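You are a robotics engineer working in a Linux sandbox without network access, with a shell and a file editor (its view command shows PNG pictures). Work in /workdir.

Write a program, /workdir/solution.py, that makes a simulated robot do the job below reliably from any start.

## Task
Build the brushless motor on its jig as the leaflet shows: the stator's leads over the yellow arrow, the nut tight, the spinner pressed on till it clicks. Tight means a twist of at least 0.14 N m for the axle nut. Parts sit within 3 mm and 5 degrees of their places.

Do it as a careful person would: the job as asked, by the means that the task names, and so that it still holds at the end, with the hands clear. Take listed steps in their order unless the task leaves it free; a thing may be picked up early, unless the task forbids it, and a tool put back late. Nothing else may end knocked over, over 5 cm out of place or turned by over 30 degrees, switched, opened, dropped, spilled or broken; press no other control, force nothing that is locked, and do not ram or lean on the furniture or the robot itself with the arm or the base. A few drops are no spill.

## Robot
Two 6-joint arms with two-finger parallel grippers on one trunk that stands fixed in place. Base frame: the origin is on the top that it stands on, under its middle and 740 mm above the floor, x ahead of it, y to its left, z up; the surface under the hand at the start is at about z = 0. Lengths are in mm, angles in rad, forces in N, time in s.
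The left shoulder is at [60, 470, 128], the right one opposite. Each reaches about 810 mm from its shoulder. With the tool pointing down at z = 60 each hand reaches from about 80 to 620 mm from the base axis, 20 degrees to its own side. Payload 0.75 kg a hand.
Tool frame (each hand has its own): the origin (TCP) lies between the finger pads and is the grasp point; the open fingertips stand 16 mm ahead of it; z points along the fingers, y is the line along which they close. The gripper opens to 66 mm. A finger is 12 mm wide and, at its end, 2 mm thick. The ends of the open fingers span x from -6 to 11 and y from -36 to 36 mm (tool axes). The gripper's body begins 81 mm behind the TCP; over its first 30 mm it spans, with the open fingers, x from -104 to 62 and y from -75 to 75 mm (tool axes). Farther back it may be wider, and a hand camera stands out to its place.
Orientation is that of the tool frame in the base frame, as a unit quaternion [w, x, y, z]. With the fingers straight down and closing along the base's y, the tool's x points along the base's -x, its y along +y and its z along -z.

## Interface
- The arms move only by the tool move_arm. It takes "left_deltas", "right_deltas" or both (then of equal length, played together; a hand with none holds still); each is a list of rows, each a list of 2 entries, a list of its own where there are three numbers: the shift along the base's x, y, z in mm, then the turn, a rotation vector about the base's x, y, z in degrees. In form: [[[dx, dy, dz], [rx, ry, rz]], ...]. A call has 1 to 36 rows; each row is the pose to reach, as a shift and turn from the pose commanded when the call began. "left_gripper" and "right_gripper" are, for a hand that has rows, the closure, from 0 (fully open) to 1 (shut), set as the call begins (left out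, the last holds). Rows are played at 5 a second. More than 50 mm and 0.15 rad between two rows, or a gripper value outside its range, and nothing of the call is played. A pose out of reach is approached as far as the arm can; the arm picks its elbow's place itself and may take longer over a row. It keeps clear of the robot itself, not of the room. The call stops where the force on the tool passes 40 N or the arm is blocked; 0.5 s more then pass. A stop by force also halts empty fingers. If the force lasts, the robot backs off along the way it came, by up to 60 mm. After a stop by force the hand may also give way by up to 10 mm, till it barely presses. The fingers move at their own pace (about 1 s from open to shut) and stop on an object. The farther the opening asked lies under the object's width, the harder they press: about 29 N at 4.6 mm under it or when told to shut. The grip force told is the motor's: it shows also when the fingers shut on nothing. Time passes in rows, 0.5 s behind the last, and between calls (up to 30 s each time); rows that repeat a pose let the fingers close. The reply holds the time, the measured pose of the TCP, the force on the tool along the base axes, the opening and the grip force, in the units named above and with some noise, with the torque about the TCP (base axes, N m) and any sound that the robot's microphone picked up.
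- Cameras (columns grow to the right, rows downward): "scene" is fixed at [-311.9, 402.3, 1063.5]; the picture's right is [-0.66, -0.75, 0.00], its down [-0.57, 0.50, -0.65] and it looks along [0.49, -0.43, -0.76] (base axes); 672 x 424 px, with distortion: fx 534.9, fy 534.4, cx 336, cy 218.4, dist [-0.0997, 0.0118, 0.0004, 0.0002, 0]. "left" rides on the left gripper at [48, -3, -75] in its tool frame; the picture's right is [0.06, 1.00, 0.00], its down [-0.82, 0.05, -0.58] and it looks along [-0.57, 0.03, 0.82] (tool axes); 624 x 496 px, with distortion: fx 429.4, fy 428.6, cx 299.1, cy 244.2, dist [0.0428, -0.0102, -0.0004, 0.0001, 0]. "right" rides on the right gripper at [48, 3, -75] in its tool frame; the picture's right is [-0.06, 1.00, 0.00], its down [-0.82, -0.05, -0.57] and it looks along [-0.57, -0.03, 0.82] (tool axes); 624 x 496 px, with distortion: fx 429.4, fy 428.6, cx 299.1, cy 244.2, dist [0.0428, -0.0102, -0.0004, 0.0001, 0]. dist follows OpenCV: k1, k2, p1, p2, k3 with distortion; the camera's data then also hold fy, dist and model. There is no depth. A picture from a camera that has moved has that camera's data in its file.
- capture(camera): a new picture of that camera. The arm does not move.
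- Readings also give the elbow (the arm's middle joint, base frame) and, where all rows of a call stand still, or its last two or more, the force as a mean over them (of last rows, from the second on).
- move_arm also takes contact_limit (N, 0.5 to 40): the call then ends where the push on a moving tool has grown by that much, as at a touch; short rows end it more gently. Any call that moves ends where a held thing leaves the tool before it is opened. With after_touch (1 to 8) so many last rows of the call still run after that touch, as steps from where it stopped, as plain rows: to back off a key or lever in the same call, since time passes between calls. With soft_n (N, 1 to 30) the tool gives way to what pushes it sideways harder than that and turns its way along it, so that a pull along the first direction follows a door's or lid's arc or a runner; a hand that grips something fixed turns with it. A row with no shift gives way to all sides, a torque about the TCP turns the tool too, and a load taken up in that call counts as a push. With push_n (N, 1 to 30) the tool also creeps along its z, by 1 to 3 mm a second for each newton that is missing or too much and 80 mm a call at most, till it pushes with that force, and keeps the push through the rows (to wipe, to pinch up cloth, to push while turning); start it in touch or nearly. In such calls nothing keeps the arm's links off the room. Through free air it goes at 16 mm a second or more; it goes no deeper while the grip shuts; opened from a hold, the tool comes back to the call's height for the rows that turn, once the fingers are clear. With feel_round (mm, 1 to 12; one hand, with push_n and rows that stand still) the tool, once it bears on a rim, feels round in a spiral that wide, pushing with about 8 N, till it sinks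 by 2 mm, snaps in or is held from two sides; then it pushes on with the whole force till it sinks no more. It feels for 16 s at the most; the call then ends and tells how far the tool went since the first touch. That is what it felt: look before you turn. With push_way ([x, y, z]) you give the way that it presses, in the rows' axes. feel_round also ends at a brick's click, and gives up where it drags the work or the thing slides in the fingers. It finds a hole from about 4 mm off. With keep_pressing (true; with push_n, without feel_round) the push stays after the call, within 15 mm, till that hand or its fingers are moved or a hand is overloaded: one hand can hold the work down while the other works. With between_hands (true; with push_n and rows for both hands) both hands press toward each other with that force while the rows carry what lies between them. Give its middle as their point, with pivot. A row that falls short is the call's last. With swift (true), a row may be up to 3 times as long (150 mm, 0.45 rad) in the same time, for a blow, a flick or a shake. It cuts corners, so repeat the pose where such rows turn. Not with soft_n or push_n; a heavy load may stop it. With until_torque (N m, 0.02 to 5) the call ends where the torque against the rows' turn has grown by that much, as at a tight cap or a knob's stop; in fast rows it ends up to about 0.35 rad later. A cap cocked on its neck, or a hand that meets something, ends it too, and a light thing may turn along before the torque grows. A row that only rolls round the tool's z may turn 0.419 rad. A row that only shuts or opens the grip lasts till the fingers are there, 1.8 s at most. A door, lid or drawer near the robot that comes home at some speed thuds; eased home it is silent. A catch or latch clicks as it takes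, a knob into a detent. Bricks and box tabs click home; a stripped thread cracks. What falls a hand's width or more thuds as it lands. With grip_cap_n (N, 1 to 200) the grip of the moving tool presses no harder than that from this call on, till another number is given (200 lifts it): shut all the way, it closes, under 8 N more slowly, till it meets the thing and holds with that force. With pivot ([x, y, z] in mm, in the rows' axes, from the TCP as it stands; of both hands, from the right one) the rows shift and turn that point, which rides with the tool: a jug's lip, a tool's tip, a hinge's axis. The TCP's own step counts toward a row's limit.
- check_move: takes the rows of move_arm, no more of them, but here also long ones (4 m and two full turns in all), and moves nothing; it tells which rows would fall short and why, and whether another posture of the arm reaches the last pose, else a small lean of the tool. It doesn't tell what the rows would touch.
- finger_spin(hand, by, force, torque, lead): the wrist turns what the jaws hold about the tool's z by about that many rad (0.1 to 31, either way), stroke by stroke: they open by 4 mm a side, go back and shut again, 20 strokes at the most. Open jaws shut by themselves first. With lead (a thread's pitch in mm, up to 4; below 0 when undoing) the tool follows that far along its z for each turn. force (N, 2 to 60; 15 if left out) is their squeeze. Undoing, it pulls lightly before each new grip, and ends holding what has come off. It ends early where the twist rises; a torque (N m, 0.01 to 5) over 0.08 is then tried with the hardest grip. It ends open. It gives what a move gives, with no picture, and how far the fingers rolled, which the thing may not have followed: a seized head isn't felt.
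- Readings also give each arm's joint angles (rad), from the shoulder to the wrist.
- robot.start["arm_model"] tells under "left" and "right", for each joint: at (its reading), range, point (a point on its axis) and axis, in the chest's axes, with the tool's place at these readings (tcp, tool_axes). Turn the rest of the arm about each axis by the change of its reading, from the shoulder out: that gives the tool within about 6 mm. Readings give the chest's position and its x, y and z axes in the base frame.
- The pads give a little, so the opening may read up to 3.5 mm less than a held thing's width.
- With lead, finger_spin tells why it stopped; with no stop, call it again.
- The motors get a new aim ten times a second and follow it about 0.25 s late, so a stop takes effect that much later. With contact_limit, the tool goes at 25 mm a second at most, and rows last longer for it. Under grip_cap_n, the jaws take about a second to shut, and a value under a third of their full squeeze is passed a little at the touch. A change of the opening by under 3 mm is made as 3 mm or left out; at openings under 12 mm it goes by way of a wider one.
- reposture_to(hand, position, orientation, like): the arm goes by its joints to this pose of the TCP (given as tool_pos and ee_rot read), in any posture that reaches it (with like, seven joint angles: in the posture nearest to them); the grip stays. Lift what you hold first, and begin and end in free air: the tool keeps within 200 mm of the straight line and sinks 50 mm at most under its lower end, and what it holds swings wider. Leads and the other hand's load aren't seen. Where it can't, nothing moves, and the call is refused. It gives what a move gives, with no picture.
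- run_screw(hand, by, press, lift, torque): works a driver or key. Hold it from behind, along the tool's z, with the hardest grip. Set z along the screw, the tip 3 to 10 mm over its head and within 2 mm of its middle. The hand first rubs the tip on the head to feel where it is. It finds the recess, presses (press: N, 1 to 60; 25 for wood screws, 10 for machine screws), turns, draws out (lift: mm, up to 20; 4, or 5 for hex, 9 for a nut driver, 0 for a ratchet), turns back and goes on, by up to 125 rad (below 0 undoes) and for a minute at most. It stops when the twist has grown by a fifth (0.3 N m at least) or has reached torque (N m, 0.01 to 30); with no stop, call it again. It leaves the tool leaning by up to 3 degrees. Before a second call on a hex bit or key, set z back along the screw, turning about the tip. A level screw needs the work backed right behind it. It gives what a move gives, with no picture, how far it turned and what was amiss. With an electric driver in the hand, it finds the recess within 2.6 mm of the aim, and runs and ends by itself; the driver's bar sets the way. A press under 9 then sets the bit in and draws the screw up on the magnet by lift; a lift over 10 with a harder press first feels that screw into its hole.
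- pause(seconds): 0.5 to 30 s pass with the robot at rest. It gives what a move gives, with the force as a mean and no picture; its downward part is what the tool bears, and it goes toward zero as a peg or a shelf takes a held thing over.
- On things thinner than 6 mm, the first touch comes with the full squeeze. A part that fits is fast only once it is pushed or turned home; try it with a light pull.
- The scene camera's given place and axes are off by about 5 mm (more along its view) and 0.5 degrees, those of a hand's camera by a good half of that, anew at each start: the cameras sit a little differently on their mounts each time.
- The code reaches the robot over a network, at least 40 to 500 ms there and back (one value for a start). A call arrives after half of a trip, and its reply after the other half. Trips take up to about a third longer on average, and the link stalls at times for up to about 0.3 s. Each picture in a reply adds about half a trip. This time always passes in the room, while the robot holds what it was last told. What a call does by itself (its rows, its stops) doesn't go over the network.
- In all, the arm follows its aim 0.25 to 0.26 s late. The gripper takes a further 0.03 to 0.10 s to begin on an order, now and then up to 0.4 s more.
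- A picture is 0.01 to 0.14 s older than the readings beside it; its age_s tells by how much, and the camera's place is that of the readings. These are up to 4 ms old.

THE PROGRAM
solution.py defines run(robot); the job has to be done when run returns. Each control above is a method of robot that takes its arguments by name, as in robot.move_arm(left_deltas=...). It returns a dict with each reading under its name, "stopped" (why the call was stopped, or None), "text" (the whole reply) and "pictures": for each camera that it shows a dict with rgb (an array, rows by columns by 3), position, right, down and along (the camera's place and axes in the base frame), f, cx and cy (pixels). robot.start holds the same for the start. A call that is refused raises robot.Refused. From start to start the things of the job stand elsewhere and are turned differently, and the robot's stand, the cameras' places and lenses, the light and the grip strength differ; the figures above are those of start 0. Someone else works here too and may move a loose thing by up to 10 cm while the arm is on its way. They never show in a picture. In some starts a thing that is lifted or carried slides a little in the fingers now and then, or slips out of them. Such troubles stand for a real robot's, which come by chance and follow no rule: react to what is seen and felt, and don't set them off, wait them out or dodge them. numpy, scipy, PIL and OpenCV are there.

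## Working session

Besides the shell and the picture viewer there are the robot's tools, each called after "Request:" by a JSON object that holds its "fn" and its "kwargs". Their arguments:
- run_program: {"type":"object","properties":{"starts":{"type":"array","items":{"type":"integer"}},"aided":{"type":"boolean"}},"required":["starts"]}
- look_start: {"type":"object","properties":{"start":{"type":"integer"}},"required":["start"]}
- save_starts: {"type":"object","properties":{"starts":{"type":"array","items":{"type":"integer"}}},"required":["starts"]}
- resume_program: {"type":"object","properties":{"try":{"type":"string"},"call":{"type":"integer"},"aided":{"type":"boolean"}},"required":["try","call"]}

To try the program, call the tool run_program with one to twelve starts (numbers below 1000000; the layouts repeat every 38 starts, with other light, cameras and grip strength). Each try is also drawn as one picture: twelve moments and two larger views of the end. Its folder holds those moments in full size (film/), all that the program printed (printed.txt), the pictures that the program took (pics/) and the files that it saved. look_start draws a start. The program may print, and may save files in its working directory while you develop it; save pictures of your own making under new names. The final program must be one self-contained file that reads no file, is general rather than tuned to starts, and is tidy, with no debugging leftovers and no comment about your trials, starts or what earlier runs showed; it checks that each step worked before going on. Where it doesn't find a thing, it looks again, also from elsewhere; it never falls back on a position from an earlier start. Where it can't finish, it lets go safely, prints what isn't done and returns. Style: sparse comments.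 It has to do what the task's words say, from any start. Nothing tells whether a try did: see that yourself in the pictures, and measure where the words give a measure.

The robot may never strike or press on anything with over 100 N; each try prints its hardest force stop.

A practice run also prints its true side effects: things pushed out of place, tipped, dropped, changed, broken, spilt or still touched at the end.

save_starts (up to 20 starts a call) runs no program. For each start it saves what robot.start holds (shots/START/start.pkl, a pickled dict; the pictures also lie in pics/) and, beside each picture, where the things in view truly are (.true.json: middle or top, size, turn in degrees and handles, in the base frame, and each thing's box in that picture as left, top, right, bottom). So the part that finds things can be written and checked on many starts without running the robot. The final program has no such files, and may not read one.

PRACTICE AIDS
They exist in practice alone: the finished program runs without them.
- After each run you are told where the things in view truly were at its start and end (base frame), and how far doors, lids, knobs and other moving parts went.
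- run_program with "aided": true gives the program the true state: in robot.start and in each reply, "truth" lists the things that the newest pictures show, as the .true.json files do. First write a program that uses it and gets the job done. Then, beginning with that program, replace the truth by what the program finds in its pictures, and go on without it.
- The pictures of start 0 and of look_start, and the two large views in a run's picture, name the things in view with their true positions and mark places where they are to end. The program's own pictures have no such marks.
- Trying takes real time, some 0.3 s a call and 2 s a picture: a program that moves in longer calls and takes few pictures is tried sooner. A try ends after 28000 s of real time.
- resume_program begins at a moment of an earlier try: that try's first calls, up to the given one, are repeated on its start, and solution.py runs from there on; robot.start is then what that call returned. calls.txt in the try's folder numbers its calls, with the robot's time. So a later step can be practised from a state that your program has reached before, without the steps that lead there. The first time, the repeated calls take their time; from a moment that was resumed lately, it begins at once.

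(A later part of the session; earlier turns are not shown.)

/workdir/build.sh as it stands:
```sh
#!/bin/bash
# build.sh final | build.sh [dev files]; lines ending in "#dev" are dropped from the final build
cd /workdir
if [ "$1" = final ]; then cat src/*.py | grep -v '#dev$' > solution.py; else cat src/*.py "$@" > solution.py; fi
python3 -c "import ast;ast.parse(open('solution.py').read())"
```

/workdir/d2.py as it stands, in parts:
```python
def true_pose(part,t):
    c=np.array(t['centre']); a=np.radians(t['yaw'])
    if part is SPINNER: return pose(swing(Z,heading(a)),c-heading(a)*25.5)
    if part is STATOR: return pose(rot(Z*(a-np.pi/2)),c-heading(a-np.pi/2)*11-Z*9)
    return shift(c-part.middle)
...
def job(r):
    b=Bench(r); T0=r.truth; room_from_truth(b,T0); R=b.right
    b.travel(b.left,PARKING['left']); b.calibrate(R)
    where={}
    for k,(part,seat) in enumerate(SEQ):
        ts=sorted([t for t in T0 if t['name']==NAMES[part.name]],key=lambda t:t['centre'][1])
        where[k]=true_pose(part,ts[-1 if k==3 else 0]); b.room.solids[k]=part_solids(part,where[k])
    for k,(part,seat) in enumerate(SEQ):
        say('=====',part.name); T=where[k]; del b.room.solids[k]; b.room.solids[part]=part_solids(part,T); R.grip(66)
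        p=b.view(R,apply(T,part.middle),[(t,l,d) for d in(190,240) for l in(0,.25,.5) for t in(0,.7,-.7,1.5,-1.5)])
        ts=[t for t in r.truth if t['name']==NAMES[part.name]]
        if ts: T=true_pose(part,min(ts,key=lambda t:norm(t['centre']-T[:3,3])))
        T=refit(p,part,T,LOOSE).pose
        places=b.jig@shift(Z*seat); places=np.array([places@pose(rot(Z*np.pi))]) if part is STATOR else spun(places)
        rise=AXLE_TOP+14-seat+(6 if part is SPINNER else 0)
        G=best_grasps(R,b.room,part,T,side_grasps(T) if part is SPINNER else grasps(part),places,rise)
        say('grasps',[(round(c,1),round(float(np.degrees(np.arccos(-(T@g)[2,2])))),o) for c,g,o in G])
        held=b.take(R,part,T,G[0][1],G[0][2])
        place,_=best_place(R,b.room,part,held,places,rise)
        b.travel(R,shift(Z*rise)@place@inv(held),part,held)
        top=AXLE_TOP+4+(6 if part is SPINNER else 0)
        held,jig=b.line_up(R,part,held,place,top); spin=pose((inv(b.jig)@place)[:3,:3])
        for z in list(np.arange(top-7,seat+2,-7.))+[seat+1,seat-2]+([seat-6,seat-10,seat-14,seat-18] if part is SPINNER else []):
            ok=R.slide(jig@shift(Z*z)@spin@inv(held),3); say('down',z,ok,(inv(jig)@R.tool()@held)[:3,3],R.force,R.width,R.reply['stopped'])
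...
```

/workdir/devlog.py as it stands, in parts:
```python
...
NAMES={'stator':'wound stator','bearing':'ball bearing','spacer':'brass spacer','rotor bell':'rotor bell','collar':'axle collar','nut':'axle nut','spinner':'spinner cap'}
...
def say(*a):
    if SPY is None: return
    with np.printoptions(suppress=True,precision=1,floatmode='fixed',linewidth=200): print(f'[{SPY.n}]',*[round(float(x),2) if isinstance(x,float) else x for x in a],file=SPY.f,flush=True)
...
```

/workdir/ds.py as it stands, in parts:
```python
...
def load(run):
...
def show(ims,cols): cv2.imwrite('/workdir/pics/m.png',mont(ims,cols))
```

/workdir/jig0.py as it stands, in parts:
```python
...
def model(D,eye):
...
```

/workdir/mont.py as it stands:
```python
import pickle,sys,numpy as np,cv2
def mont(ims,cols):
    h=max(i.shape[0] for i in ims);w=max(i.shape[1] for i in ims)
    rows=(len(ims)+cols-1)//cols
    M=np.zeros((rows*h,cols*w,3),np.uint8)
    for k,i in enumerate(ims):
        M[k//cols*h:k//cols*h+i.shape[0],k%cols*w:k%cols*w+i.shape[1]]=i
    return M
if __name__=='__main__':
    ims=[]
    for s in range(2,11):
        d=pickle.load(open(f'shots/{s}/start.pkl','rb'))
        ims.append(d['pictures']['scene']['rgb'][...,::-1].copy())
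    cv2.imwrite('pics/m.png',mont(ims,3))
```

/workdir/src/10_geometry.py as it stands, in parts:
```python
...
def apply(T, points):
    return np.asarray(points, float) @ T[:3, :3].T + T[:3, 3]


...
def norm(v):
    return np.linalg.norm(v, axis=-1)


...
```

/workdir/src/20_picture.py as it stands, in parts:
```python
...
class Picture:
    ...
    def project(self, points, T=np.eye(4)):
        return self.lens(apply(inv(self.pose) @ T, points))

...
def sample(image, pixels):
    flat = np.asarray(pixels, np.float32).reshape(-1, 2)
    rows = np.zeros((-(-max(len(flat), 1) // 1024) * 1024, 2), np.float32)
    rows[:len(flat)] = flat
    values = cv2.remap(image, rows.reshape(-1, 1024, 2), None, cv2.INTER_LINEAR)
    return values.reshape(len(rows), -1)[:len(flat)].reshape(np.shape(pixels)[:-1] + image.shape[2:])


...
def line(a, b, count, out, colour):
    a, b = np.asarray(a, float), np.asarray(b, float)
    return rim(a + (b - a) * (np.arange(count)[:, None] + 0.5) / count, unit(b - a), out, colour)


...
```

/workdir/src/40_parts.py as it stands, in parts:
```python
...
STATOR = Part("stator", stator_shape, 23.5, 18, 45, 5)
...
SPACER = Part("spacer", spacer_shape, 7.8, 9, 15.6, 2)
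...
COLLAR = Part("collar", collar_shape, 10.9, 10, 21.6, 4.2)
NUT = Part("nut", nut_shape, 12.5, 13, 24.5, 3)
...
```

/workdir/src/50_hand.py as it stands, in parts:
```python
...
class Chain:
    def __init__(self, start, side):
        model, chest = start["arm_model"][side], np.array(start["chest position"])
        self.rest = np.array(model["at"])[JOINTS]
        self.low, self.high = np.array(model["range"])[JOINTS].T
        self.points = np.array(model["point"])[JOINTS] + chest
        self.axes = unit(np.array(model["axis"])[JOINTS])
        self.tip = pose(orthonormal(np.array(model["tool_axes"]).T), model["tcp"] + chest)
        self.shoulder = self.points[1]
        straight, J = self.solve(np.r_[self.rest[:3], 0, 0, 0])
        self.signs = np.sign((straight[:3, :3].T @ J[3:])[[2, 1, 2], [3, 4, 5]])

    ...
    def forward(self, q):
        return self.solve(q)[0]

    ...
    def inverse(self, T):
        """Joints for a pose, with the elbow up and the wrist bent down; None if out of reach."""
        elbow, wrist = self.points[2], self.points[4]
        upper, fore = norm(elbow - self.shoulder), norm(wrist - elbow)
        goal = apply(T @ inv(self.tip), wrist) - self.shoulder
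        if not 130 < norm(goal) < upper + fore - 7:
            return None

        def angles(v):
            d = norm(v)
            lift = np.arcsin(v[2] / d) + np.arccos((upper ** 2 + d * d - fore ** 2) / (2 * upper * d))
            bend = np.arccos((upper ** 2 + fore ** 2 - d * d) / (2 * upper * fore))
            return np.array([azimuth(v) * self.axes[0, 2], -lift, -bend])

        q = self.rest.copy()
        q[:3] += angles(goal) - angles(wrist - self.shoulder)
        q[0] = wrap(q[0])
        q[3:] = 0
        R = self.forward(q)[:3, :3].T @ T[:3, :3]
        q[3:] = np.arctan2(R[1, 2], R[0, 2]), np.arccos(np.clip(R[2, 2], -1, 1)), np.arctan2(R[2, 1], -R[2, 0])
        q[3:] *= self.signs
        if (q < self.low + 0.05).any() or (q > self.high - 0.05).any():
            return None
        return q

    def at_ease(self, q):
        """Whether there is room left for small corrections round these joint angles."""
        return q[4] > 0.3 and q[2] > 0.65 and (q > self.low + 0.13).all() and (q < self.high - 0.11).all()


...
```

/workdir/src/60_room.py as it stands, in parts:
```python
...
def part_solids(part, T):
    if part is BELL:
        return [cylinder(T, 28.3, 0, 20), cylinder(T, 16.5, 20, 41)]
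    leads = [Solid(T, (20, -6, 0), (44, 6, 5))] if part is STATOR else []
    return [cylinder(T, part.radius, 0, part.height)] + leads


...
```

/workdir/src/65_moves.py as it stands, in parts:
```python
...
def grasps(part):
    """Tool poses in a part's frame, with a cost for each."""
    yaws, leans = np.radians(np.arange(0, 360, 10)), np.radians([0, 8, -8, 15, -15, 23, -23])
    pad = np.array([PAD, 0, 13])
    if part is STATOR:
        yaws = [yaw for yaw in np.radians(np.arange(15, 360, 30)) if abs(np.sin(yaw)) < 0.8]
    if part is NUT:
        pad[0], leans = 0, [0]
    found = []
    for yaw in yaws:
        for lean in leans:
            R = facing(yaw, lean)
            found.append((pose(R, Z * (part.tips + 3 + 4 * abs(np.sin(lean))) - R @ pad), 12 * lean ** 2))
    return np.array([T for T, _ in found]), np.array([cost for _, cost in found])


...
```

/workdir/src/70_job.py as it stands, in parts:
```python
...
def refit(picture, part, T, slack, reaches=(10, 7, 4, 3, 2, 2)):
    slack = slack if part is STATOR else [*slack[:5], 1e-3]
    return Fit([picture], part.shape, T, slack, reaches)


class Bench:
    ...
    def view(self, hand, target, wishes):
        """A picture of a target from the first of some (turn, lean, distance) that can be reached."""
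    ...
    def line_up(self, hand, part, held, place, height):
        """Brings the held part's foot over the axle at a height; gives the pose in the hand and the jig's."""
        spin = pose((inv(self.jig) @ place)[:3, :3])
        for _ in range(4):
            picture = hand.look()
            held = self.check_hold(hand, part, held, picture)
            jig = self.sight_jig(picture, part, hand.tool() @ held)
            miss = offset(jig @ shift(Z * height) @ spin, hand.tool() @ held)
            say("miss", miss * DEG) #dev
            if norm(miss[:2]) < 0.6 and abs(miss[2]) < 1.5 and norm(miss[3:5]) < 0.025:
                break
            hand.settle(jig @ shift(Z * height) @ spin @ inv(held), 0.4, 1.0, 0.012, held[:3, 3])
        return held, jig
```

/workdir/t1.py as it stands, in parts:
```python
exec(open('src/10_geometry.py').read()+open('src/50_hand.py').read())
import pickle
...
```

```bash
cd /workdir
python3 - <<'E'
import re
def sub(f,a,b):
    s=open(f).read(); assert s.count(a)==1,(f,a,s.count(a)); open(f,'w').write(s.replace(a,b))
sub('src/50_hand.py','''        self.points = np.array(model["point"])''','''        self.high[0] = 1.39  # Turned farther inward, the arm would meet the trunk.
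        self.points = np.array(model["point"])''')
sub('src/50_hand.py','''        if not 130 < norm(goal) < upper + fore - 7:
''','''        if not 130 < norm(goal) < upper + fore - 7 or self.off_base(T) < 180:
''')
sub('src/50_hand.py','''    def at_ease(self, q):
        """Whether there is room left for small corrections round these joint angles."""
        return q[4] > 0.3 and q[2] > 0.65 and (q > self.low + 0.13).all() and (q < self.high - 0.11).all()
''','''    def off_base(self, T):
        return norm(apply(T, -Z * 90) - self.shoulder + Z * 78)

    def at_ease(self, q):
        """Whether there is room left for small corrections round these joint angles."""
        return (q[4] > 0.3 and q[2] > 0.65 and (q > self.low + 0.13).all() and (q < self.high - 0.09).all()
                and self.off_base(self.forward(q)) > 200)
''')
sub('src/65_moves.py','[0, 8, -8, 15, -15, 23, -23]','[0, 8, -8, 15, -15, 23, -23, 30, -30, 36, -36]')
sub('src/70_job.py','''    slack = slack if part is STATOR else [*slack[:5], 1e-3]
''','''    if part in (NUT, COLLAR, SPACER):
        slack = [*slack[:3], 0.015, 0.015, 0]
    slack = slack if part is STATOR else [*slack[:5], 1e-3]
''')
sub('src/70_job.py','norm(miss[:2]) < 0.6','norm(miss[:2]) < 0.9')
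sub('src/70_job.py','0.4, 1.0, 0.012, held[:3, 3])','0.6, 1.3, 0.015, held[:3, 3])')
sub('d2.py',"""        ts=[t for t in r.truth if t['name']==NAMES[part.name]]
        if ts: T=true_pose(part,min(ts,key=lambda t:norm(t['centre']-T[:3,3])))
""","""        ts=[t for t in r.truth if t['name']==NAMES[part.name]]
        if ts:
            T1=true_pose(part,min(ts,key=lambda t:norm(t['centre']-T[:3,3]))); moved=norm(T1[:3,3]-T[:3,3])>5; T=T1
            if moved:
                say('moved'); b.room.solids[part]=part_solids(part,T); p=b.view(R,apply(T,part.middle),[(t,l,d) for d in(190,240) for l in(0,.25,.5) for t in(0,.7,-.7,1.5,-1.5)])
""")
sub('d2.py',"for l in(0,.25,.5) for t in(0,.7,-.7,1.5,-1.5)])\n        ts=","for l in(0,.25,.5) for t in(0,.7,-.7,1.5,-1.5,2.3,-2.3)])\n        ts=")
E
./build.sh devlog.py d2.py
```

```text
(no output)
```

Request:
{"fn": "run_program", "kwargs": {"starts": [11,36,49,13], "aided": true}}

```text
start 11: the program ran to its end; ended at 149 s after 130 calls; force stops 0; side effects: dm spacer is still touched; picture: runs/011_start11/film.png
truly, at the start (base frame, mm): wound stator middle [216.0, -142.0, 9.0], turned -73.0 degrees; ball bearing middle [261.0, 91.0, 23.0], turned -72.0 degrees; ball bearing middle [293.0, -9.0, 23.0], turned -72.0 degrees; brass spacer middle [383.0, 19.0, 24.0], turned -72.0 degrees; rotor bell middle [200.0, -379.0, 21.0], turned 63.0 degrees; axle collar middle [322.0, -337.0, 22.0], turned -95.0 degrees; axle nut middle [400.0, -254.0, 7.0], turned -173.0 degrees; spinner cap middle [294.0, -505.0, 19.0], turned 61.0 degrees; stator parts board middle [330.0, 55.0, 17.0], turned -72.0 degrees; motor jig middle [330.0, -150.0, 43.0], turned -90.0 degrees; rotor parts board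 middle [373.0, -386.0, 17.0], turned -95.0 degrees; motor leaflet middle [610.0, -203.0, 133.0], turned -91.0 degrees
truly, at the end (base frame, mm): wound stator middle [319.0, -150.0, 34.0], turned -91.0 degrees; ball bearing middle [261.0, 90.0, 23.0], turned -72.0 degrees; ball bearing middle [330.0, -150.0, 47.0], turned -87.0 degrees; brass spacer middle [383.0, 18.0, 49.0], turned -72.0 degrees; rotor bell middle [200.0, -379.0, 21.0], turned 63.0 degrees; axle collar middle [322.0, -337.0, 22.0], turned -95.0 degrees; axle nut middle [400.0, -254.0, 7.0], turned -173.0 degrees; spinner cap middle [294.0, -505.0, 19.0], turned 61.0 degrees; stator parts board middle [330.0, 55.0, 17.0], turned -72.0 degrees; motor jig middle [330.0, -150.0, 43.0], turned -90.0 degrees; motor leaflet middle [610.0, -203.0, 133.0], turned -91.0 degrees; rotor parts board middle [373.0, -386.0, 17.0], turned -95.0 degrees

start 36: the program ran to its end; ended at 504 s after 277 calls; force stops 0; side effects: none; picture: runs/011_start36/film.png
truly, at the start (base frame, mm): wound stator middle [161.0, -119.0, 9.0], turned 52.0 degrees; ball bearing middle [271.0, 47.0, 23.0], turned -99.0 degrees; ball bearing middle [254.0, -57.0, 23.0], turned -99.0 degrees; brass spacer middle [347.0, -72.0, 24.0], turned -99.0 degrees; rotor bell middle [416.0, -218.0, 21.0], turned -93.0 degrees; axle collar middle [302.0, -354.0, 22.0], turned -126.0 degrees; axle nut middle [180.0, -246.0, 7.0], turned 27.0 degrees; spinner cap middle [212.0, -506.0, 19.0], turned -91.0 degrees; rotor parts board middle [320.0, -423.0, 17.0], turned -126.0 degrees; motor leaflet middle [565.0, -194.0, 133.0], turned -90.0 degrees; motor jig middle [280.0, -200.0, 43.0], turned -90.0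 degrees
truly, at the end (base frame, mm): wound stator middle [269.0, -200.0, 34.0], turned -90.0 degrees; rotor bell middle [280.0, -200.0, 50.0], turned 142.0 degrees; axle nut middle [280.0, -200.0, 86.0], turned 156.0 degrees; spinner cap middle [212.0, -506.0, 19.0], turned -91.0 degrees; rotor parts board middle [320.0, -423.0, 17.0], turned -126.0 degrees; motor jig middle [280.0, -200.0, 43.0], turned -90.0 degrees

start 49: the program ran to its end; ended at 98 s after 80 calls; force stops 0; side effects: dm bearing1 is still touched; picture: runs/011_start49/film.png
truly, at the start (base frame, mm): wound stator middle [216.0, -142.0, 9.0], turned -73.0 degrees; ball bearing middle [261.0, 90.0, 23.0], turned -72.0 degrees; ball bearing middle [293.0, -10.0, 23.0], turned -72.0 degrees; brass spacer middle [383.0, 19.0, 24.0], turned -72.0 degrees; rotor bell middle [200.0, -379.0, 21.0], turned 63.0 degrees; axle collar middle [322.0, -337.0, 22.0], turned -95.0 degrees; axle nut middle [400.0, -254.0, 7.0], turned -173.0 degrees; spinner cap middle [293.0, -505.0, 19.0], turned 61.0 degrees; stator parts board middle [330.0, 55.0, 17.0], turned -72.0 degrees; motor jig middle [330.0, -150.0, 43.0], turned -90.0 degrees; rotor parts board middle [373.0, -386.0, 17.0], turned -95.0 degrees; motor leaflet middle [610.0, -204.0, 133.0], turned -91.0 degrees
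truly, at the end (base frame, mm): wound stator middle [319.0, -150.0, 34.0], turned -90.0 degrees; ball bearing middle [261.0, 90.0, 23.0], turned -72.0 degrees; ball bearing middle [293.0, -8.0, 47.0], turned -72.0 degrees; brass spacer middle [383.0, 19.0, 24.0], turned -72.0 degrees; rotor bell middle [200.0, -379.0, 21.0], turned 63.0 degrees; axle collar middle [322.0, -337.0, 22.0], turned -95.0 degrees; axle nut middle [400.0, -254.0, 7.0], turned -173.0 degrees; spinner cap middle [293.0, -505.0, 19.0], turned 61.0 degrees; stator parts board middle [330.0, 55.0, 17.0], turned -72.0 degrees; motor jig middle [330.0, -150.0, 43.0], turned -90.0 degrees; motor leaflet middle [610.0, -204.0, 133.0], turned -91.0 degrees; rotor parts board middle [373.0, -386.0, 17.0], turned -95.0 degrees

start 13: the program ran to its end; ended at 307 s after 260 calls; force stops 0; side effects: none; picture: runs/011_start13/film.png
truly, at the start (base frame, mm): wound stator middle [146.0, 32.0, 9.0], turned 46.0 degrees; ball bearing middle [222.0, 93.0, 23.0], turned -95.0 degrees; ball bearing middle [214.0, -12.0, 23.0], turned -95.0 degrees; brass spacer middle [308.0, -20.0, 24.0], turned -95.0 degrees; rotor bell middle [198.0, -250.0, 21.0], turned -166.0 degrees; axle collar middle [290.0, -280.0, 22.0], turned -91.0 degrees; axle nut middle [467.0, -89.0, 7.0], turned -27.0 degrees; spinner cap middle [417.0, -481.0, 19.0], turned 127.0 degrees; stator parts board middle [273.0, 33.0, 17.0], turned -95.0 degrees; rotor parts board middle [345.0, -325.0, 17.0], turned -91.0 degrees; motor jig middle [330.0, -150.0, 43.0], turned -90.0 degrees; motor leaflet middle [617.0, -237.0, 133.0], turned -90.0 degrees
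truly, at the end (base frame, mm): wound stator middle [319.0, -150.0, 34.0], turned -90.0 degrees; brass spacer middle [330.0, -149.0, 56.0], turned -108.0 degrees; rotor bell middle [331.0, -149.0, 50.0], turned -161.0 degrees; axle collar middle [330.0, -150.0, 73.0], turned -79.0 degrees; axle nut middle [467.0, -89.0, 7.0], turned -27.0 degrees; spinner cap middle [417.0, -481.0, 19.0], turned 127.0 degrees; motor jig middle [330.0, -150.0, 43.0], turned -90.0 degrees; motor leaflet middle [617.0, -237.0, 133.0], turned -90.0 degrees; stator parts board middle [273.0, 33.0, 17.0], turned -95.0 degrees; rotor parts board middle [345.0, -326.0, 17.0], turned -91.0 degrees
```

```bash
cd /workdir && for s in 11 49 13; do echo "#### $s"; tail -16 runs/011_start$s/dev.txt | cut -c1-220; done; echo "#### 36"; sed -n '/===== nut/,$p' runs/011_start36/dev.txt | cut -c1-900
```

```text
#### 11
[110] travel right [382.1  15.4  76.0] 2 True [ 0.4 -1.8 -2.7] None
[111] take spacer 42 0.93 [-0.1 -0.3 -0.3  0.3  0.1  0.0] truth [-0.1 -1.4  1.6] T0/0
[113] take spacer 45 0.96 [-0.3 -0.1 -0.3  0.4 -0.3  0.0] truth [-0.4 -1.5  1.3] T1/0
[127] settled False [ 0.4 -0.6  2.7  0.2  0.6  0.2] [5.4 8.1 1.8]
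[128] gripped 14.5 33.4 [ 1.0 -0.4  3.1  0.2  0.6  0.2] [-2.7 -4.6 -0.1]
[130] hold spacer 14.5 27 1.0 [ 0.7 -0.1 -0.1  0.5 -0.6  0.0] truth [ 0.2 -1.9  1.5] T1/1
[130] Traceback (most recent call last):
  File "solution.py", line 1114, in run
    try: job(r)
         ~~~^^^
  File "solution.py", line 1095, in job
    b.travel(R,shift(Z*rise)@place@inv(held),part,held)
               ~~~~~~~~~~~~~^~~~~~
ValueError: matmul: Input operand 1 does not have enough dimensions (has 0, gufunc core with signature (n?,k),(k,m?)->(n?,m?) requires 1)

[130] time 213.74 8.34
#### 49
[73] travel right [295.7  -6.2  72.8] 3 True [ 0.6 -0.6 -0.5] None
[74] take bearing 60 1.0 [-0.0 -0.9  0.7  0.1 -0.2 -0.0] truth [0.8 0.1 0.5] T1/0
[76] take bearing 60 1.0 [-0.0 -0.0  0.1 -0.1  0.1  0.0] truth [0.8 0.1 0.6] T1/0
[77] settled True [ 0.5  0.3  0.7 -0.4 -0.5 -0.1] [1.7 2.5 1.6]
[78] gripped 24.8 29.1 [ 0.6  0.6  1.8 -0.4 -0.5 -0.1] [1.1 3.2 3.6]
[80] hold bearing 24.8 52 1.0 [-0.5  0.2 -0.0  0.5  0.7 -0.0] truth [ 1.2 -0.8  0.4] T1/1
[80] Traceback (most recent call last):
  File "solution.py", line 1114, in run
    try: job(r)
         ~~~^^^
  File "solution.py", line 1095, in job
    b.travel(R,shift(Z*rise)@place@inv(held),part,held)
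               ~~~~~~~~~~~~~^~~~~~
ValueError: matmul: Input operand 1 does not have enough dimensions (has 0, gufunc core with signature (n?,k),(k,m?)->(n?,m?) requires 1)

[80] time 140.27 5.6
#### 13
[252] down 66 True [-0.3  0.0 70.2] [-0.3 -1.1 18.4] 19.6 None
[253] seated 0.97 [ 0.1 -0.3 69.6  0.2 -0.1 14.9] [-0.1 -0.1  0.3  0.1 -0.2 -0.0] [ 0.1 -0.3  1.6] T0/0 [{'name': 'axle collar', 'centre': [330.0, -150.0, 73.0], 'size': [20.0, 20.0, 10.0], 'yaw': -79.0, 'tilt': 0, 'foot
[256] after 1.0 [ 0.4 -0.7 70.4  0.5 -0.1 14.9] [{'name': 'axle collar', 'centre': [330.0, -150.0, 73.0], 'size': [20.0, 20.0, 10.0], 'yaw': -79.0, 'tilt': 0, 'foot_top_z': [68.0, 78.0]}]
[256] ===== nut
[259] travel right [ 440.3 -115.7   99.1] 5 True [ 1.0 -1.3 -8.7] None
[260] grasps []
[260] Traceback (most recent call last):
  File "solution.py", line 1114, in run
    try: job(r)
         ~~~^^^
  File "solution.py", line 1093, in job
    held=b.take(R,part,T,G[0][1],G[0][2])
                         ~^^^
IndexError: list index out of range

[260] time 484.09 15.91
#### 36
[236] ===== nut
[239] travel right [ 165.5 -280.4  100.6] 6 True [1.2 1.0 4.3] None
[240] grasps [(np.float64(0.6), 0, 40), (np.float64(0.6), 0, 40), (np.float64(0.6), 0, 40), (np.float64(0.6), 0, 40), (np.float64(0.6), 0, 40), (np.float64(0.6), 0, 40)]
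[243] travel right [ 180.5 -244.1   52.9] 3 True [ 0.6 -0.6 -0.5] None
[244] take nut 36 0.86 [ 0.0 -0.7  1.1  0.1 -0.0 -0.0] truth [ 0.4  1.3 -1.4] T0/0
[246] take nut 27 0.64 [ 0.3  0.5 -0.2  0.1  0.2  0.0] truth [ 0.8  1.8 -1.7] T0/0
[249] settled True [ 0.2  0.1  0.7  0.2 -0.8  0.4] [-0.2 -1.0  2.6]
[250] gripped 22.9 25.4 [ 0.3 -0.4  1.0  0.3 -0.7  0.3] [ 0.4 -0.9  5.1]
[252] hold nut 22.9 24 0.96 [ 0.8 -0.5  0.1 -0.1  0.1  0.0] truth [ 0.8  0.8 -1.3] T0/0
[254] travel right [ 279.4 -199.9  117.8] 8 True [ 3.1 -0.6 -2.8] None
[255] hold nut 22.9 21 0.84 [-0.0  0.2 -0.3  0.0  0.0  0.0] truth [ 1.  -0.1 -1.7] T0/1
[255] jig 50 0.93 [ 0.1 -0.1 -0.6 -0.0  0.1  0.1]
[255] miss [ 2.6  0.6  7.5 -0.2 -0.5 -0.2]
[260] hold nut 22.9 17 0.68 [-0.0 -0.1  0.1  0.1  0.1  0.0] truth [ 1.2  0.  -1.5] T0/0
[260] jig 52 0.95 [ 0.3 -0.4 -0.4 -0.0  0.1  0.1]
[260] miss [-0.4  0.4  0.4  0.4  0.2 -0.1]
[261] down 83.0 True [ 0.1  0.2 83.8] [ 2.2  0.4 11.0] 22.9 None
[262] down 77 True [ 0.5  0.7 82.4] [-2.6 -2.1 19.5] 22.9 None
[263] down 74 True [ 0.8  0.9 77.4] [-0.7 -1.7 18.0] 23.1 None
[264] seated 0.61 [  3.5   2.4  72.1   0.9  -0.4 -14.8] [ 1.8  2.3 -4.8  0.1 -0.0 -0.0] [  3.4   2.3 -12.4] T1/0 [{'name': 'axle nut', 'centre': [280.0, -200.0, 91.0], 'size': [25.0, 24.0, 13.0], 'yaw': 9.0, 'tilt': 0, 'foot_top_z': [85.0, 98.0]}]
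[265] spin {'stopped': None, 'time': 358.0, 'right_tool_pos': [275.8, -191.5, 96.0], 'right_ee_rot': [-0.014, 0.694, 0.719, 0.011], 'right_wrist_force': [0.4, 0.3, 0.6], 'right_mean force': [0.48, 0.63, 0.37], 'right_moment': [0.18, -0.03, -0.02], 'right_width': 65.5, 'right_grasp_force': 0.1, 'right_joint angles': [0.897, 0.058, 0.0, 1.957, 0.03, 1.105, 2.421], 'right_elbow': [107.9, -409.9, 424.1], 'fingers rolled': 10.332, 'strokes': 5, 'pictures': {}}
[266] [{'name': 'axle nut', 'centre': [280.0, -200.0, 90.0], 'size': [25.0, 24.0, 13.0], 'yaw': -158.0, 'tilt': 0, 'foot_top_z': [83.0, 96.0]}]
[267] spin {'stopped': None, 'time': 430.8, 'right_tool_pos': [279.5, -198.5, 94.8], 'right_ee_rot': [-0.01, 0.539, 0.842, 0.014], 'right_wrist_force': [1.4, 2.2, 1.8], 'right_mean force': [1.85, 1.94, 1.31], 'right_moment': [-0.06, 0.19, -0.04], 'right_width': 65.8, 'right_grasp_force': 0.0, 'right_joint angles': [0.878, 0.049, 0.0, 1.972, 0.028, 1.096, 2.004], 'right_elbow': [107.0, -413.0, 425.0], 'fingers rolled': 12.008, 'strokes': 5, 'pictures': {}}
[268] [{'name': 'axle nut', 'centre': [280.0, -200.0, 87.0], 'size': [25.0, 24.0, 13.0], 'yaw': -134.0, 'tilt': 0, 'foot_top_z': [81.0, 94.0]}]
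[269] spin {'stopped': 'the twist at the wrist rose to the torque asked for', 'time': 495.1, 'right_tool_pos': [276.8, -195.7, 92.3], 'right_ee_rot': [0.005, -0.384, 0.923, 0.014], 'right_wrist_force': [-0.6, -0.7, 0.6], 'right_mean force': [-0.33, -0.74, 0.45], 'right_moment': [-0.01, 0.1, -0.09], 'right_width': 57.2, 'right_grasp_force': 0.0, 'right_joint angles': [0.89, 0.056, 0.0, 1.972, 0.023, 1.093, 0.091], 'right_elbow': [108.0, -411.2, 424.0], 'fingers rolled': 7.453, 'strokes': 6, 'pictures': {}}
[270] [{'name': 'axle nut', 'centre': [280.0, -200.0, 86.0], 'size': [25.0, 24.0, 13.0], 'yaw': 156.0, 'tilt': 0, 'foot_top_z': [79.0, 92.0]}]
[273] after 0.79 [  1.0   0.3  76.9   0.8  -0.7 -14.9] [{'name': 'axle nut', 'centre': [280.0, -200.0, 86.0], 'size': [25.0, 24.0, 13.0], 'yaw': 156.0, 'tilt': 0, 'foot_top_z': [79.0, 92.0]}]
[273] ===== spinner
[276] travel right [ 175.1 -500.9  112.6] 16 True [-1.2  1.6  8.1] None
[277] grasps []
[277] Traceback (most recent call last):
  File "solution.py", line 1114, in run
    try: job(r)
         ~~~^^^
  File "solution.py", line 1093, in job
    held=b.take(R,part,T,G[0][1],G[0][2])
                         ~^^^
IndexError: list index out of range

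[277] time 880.45 16.36
```

```bash
cd /workdir && python3 - <<'E'
import pickle
d=pickle.load(open('runs/011_start36/log.pkl','rb'))
for n,name,kw,o in d['log']:
    if name=='finger_spin': print(n,[l for l in o['text'].split('\n') if not l.startswith(('left','chest','truth'))][:30]);print()
E
cat runs/011_start36/printed.txt | head; python3 fv.py 3 1 011_start36:246:150,100,480,400 252:150,100,480,400 260:150,100,480,400 264:150,100,480,400 270:150,100,480,400 273:150,100,480,400
```

```text
265 ['time: 358.0', 'right_tool_pos: [275.8, -191.5, 96.0]', 'right_ee_rot: [-0.014, 0.694, 0.719, 0.011]', 'right_wrist_force: [0.4, 0.3, 0.6]', 'right_mean force: [0.48, 0.63, 0.37]', 'right_moment: [0.18, -0.03, -0.02]', 'right_width: 65.5', 'right_grasp_force: 0.1', 'right_joint angles: [0.897, 0.058, 0.0, 1.957, 0.03, 1.105, 2.421]', 'right_elbow: [107.9, -409.9, 424.1]', 'fingers rolled: 10.332', 'strokes: 5']

267 ['time: 430.8', 'right_tool_pos: [279.5, -198.5, 94.8]', 'right_ee_rot: [-0.01, 0.539, 0.842, 0.014]', 'right_wrist_force: [1.4, 2.2, 1.8]', 'right_mean force: [1.85, 1.94, 1.31]', 'right_moment: [-0.06, 0.19, -0.04]', 'right_width: 65.8', 'right_grasp_force: 0.0', 'right_joint angles: [0.878, 0.049, 0.0, 1.972, 0.028, 1.096, 2.004]', 'right_elbow: [107.0, -413.0, 425.0]', 'fingers rolled: 12.008', 'strokes: 5']

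269 ['time: 495.1', 'right_tool_pos: [276.8, -195.7, 92.3]', 'right_ee_rot: [0.005, -0.384, 0.923, 0.014]', 'right_wrist_force: [-0.6, -0.7, 0.6]', 'right_mean force: [-0.33, -0.74, 0.45]', 'right_moment: [-0.01, 0.1, -0.09]', 'right_width: 57.2', 'right_grasp_force: 0.0', 'right_joint angles: [0.89, 0.056, 0.0, 1.972, 0.023, 1.093, 0.091]', 'right_elbow: [108.0, -411.2, 424.0]', 'fingers rolled: 7.453', 'strokes: 6', 'stopped: the twist at the wrist rose to the torque asked for']
```

View /workdir/pics/m.png

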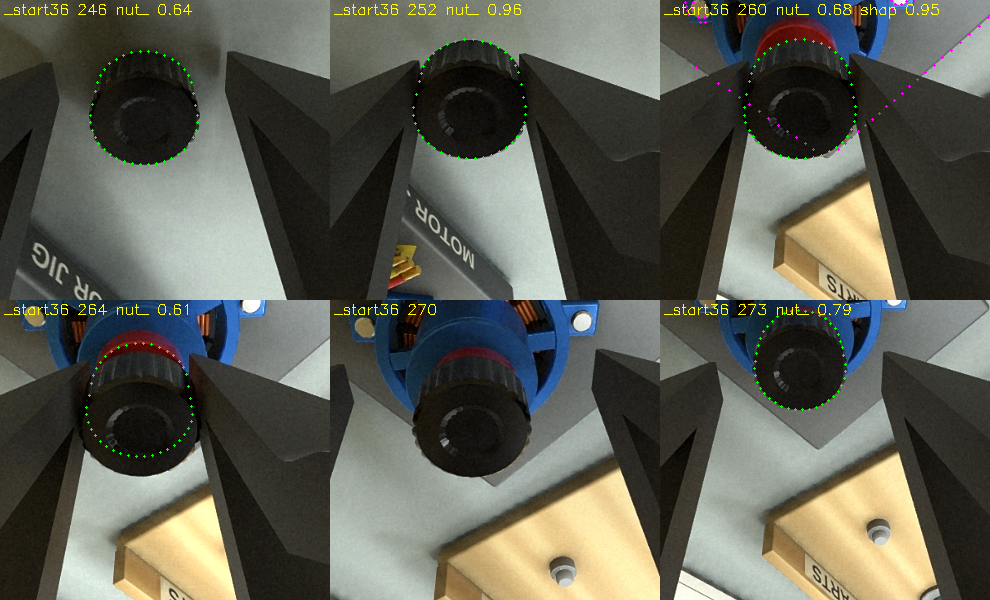

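```bash
cd /workdir
python3 - <<'E'
import pickle,cv2,numpy as np
from mont import mont
ims=[]
for s in (2,5,14,18,22,29):
    d=pickle.load(open(f'shots/{s}/start.pkl','rb'))
    for c in('scene','right'):
        i=d['pictures'][c]['rgb'][...,::-1].copy(); i=cv2.resize(i,None,fx=.72,fy=.72,interpolation=cv2.INTER_AREA); cv2.putText(i,f'{s}',(3,14),0,.5,(0,255,255),1); ims.append(i)
cv2.imwrite('pics/m.png',mont(ims,4))
E
```

```text
(no output)
```

View /workdir/pics/m.png

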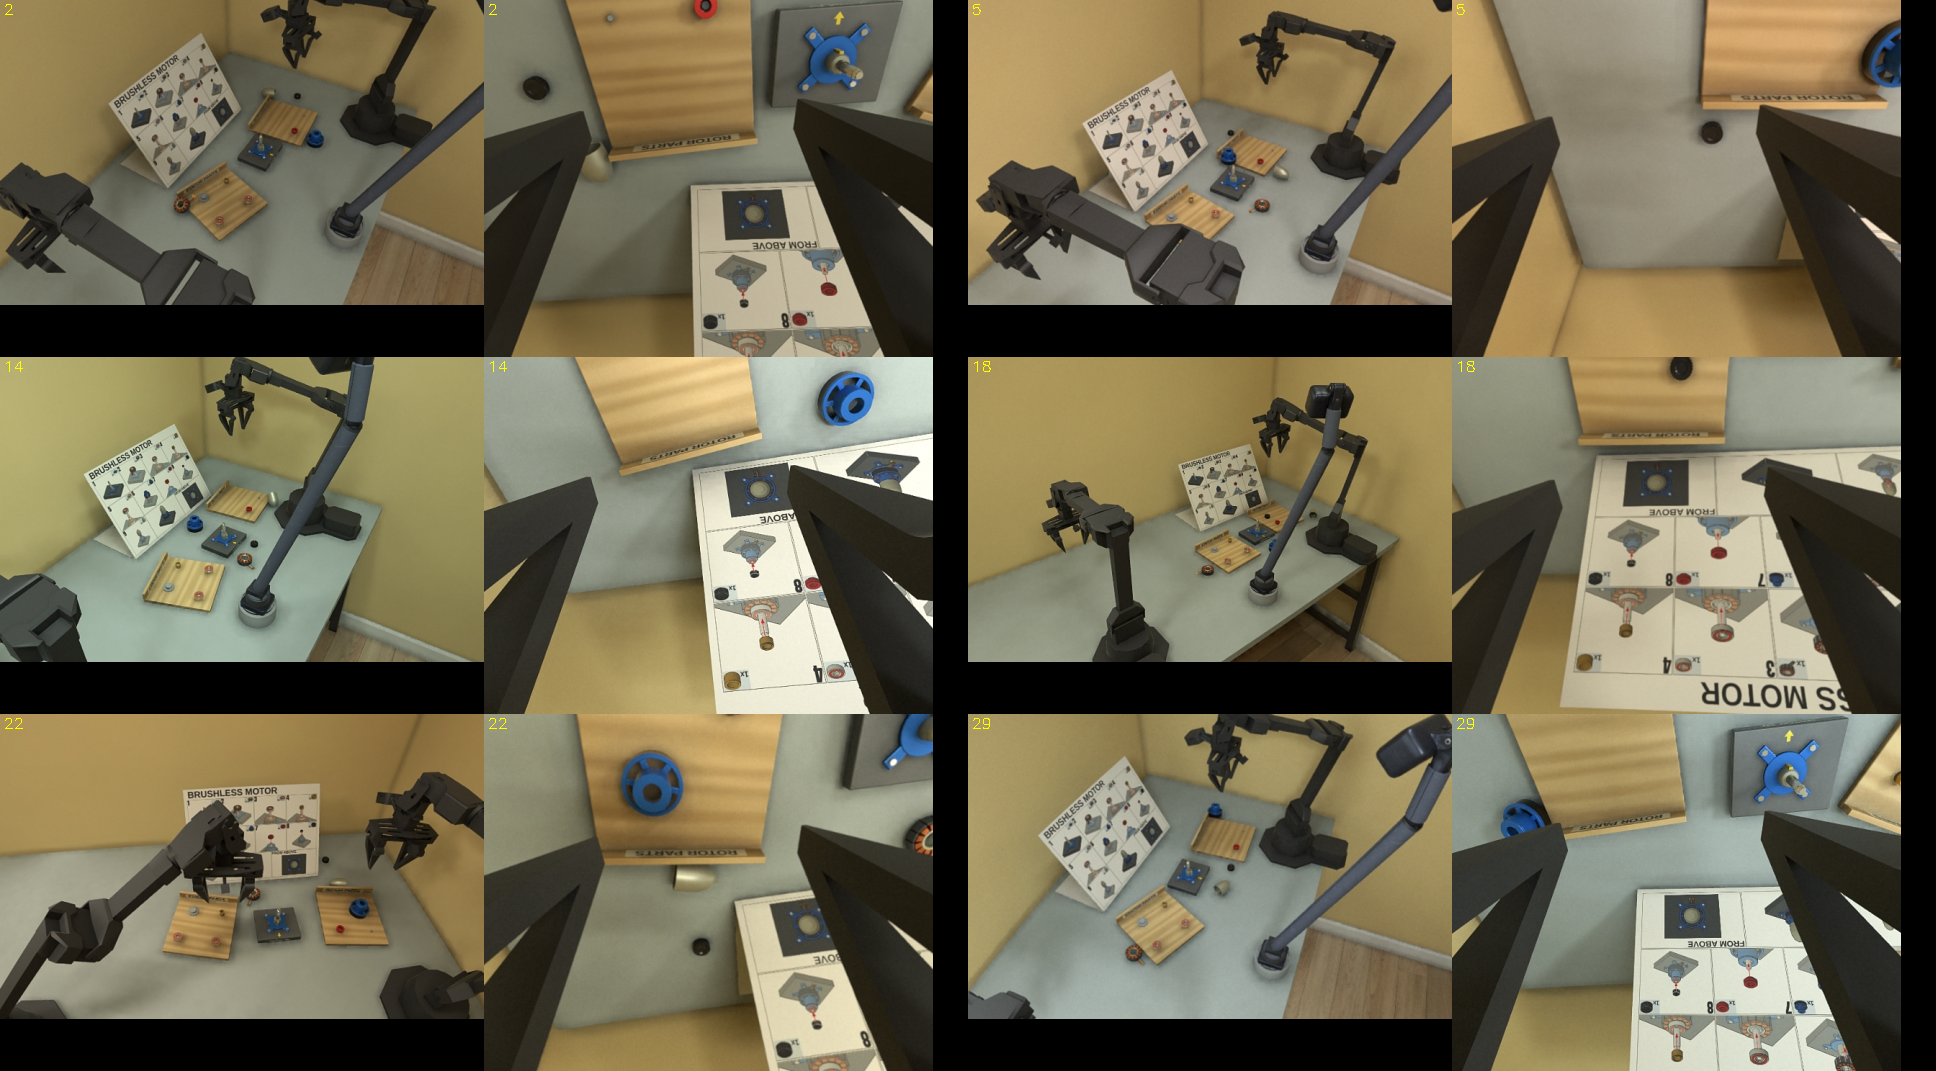

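```bash
cd /workdir && cat > w1.py <<'E'
from ds import *
ims=[]
for s in (0,5,14,18,22,29,17,36):
    d=pickle.load(open(f'shots/{s}/start.pkl','rb')); p=Picture(d['pictures']['scene'])
    xs=np.arange(900,-150,-3.); ys=np.arange(400,-900,-3.)
    g=np.stack(np.broadcast_arrays(xs[:,None],ys,0.),-1); im=np.clip(sample(p.rgb,p.project(g))[...,::-1]*1.2,0,255).astype(np.uint8).copy()
    for x in(640,740): cv2.line(im,(0,int((900-x)/3)),(500,int((900-x)/3)),(255,0,255))
    for y in(-640,-740): cv2.line(im,(int((400-y)/3),0),(int((400-y)/3),500),(255,0,255))
    cv2.putText(im,str(s),(3,14),0,.5,(0,255,255),1); ims.append(im)
show(ims,4)
E
python3 w1.py
```

```text
(no output)
```

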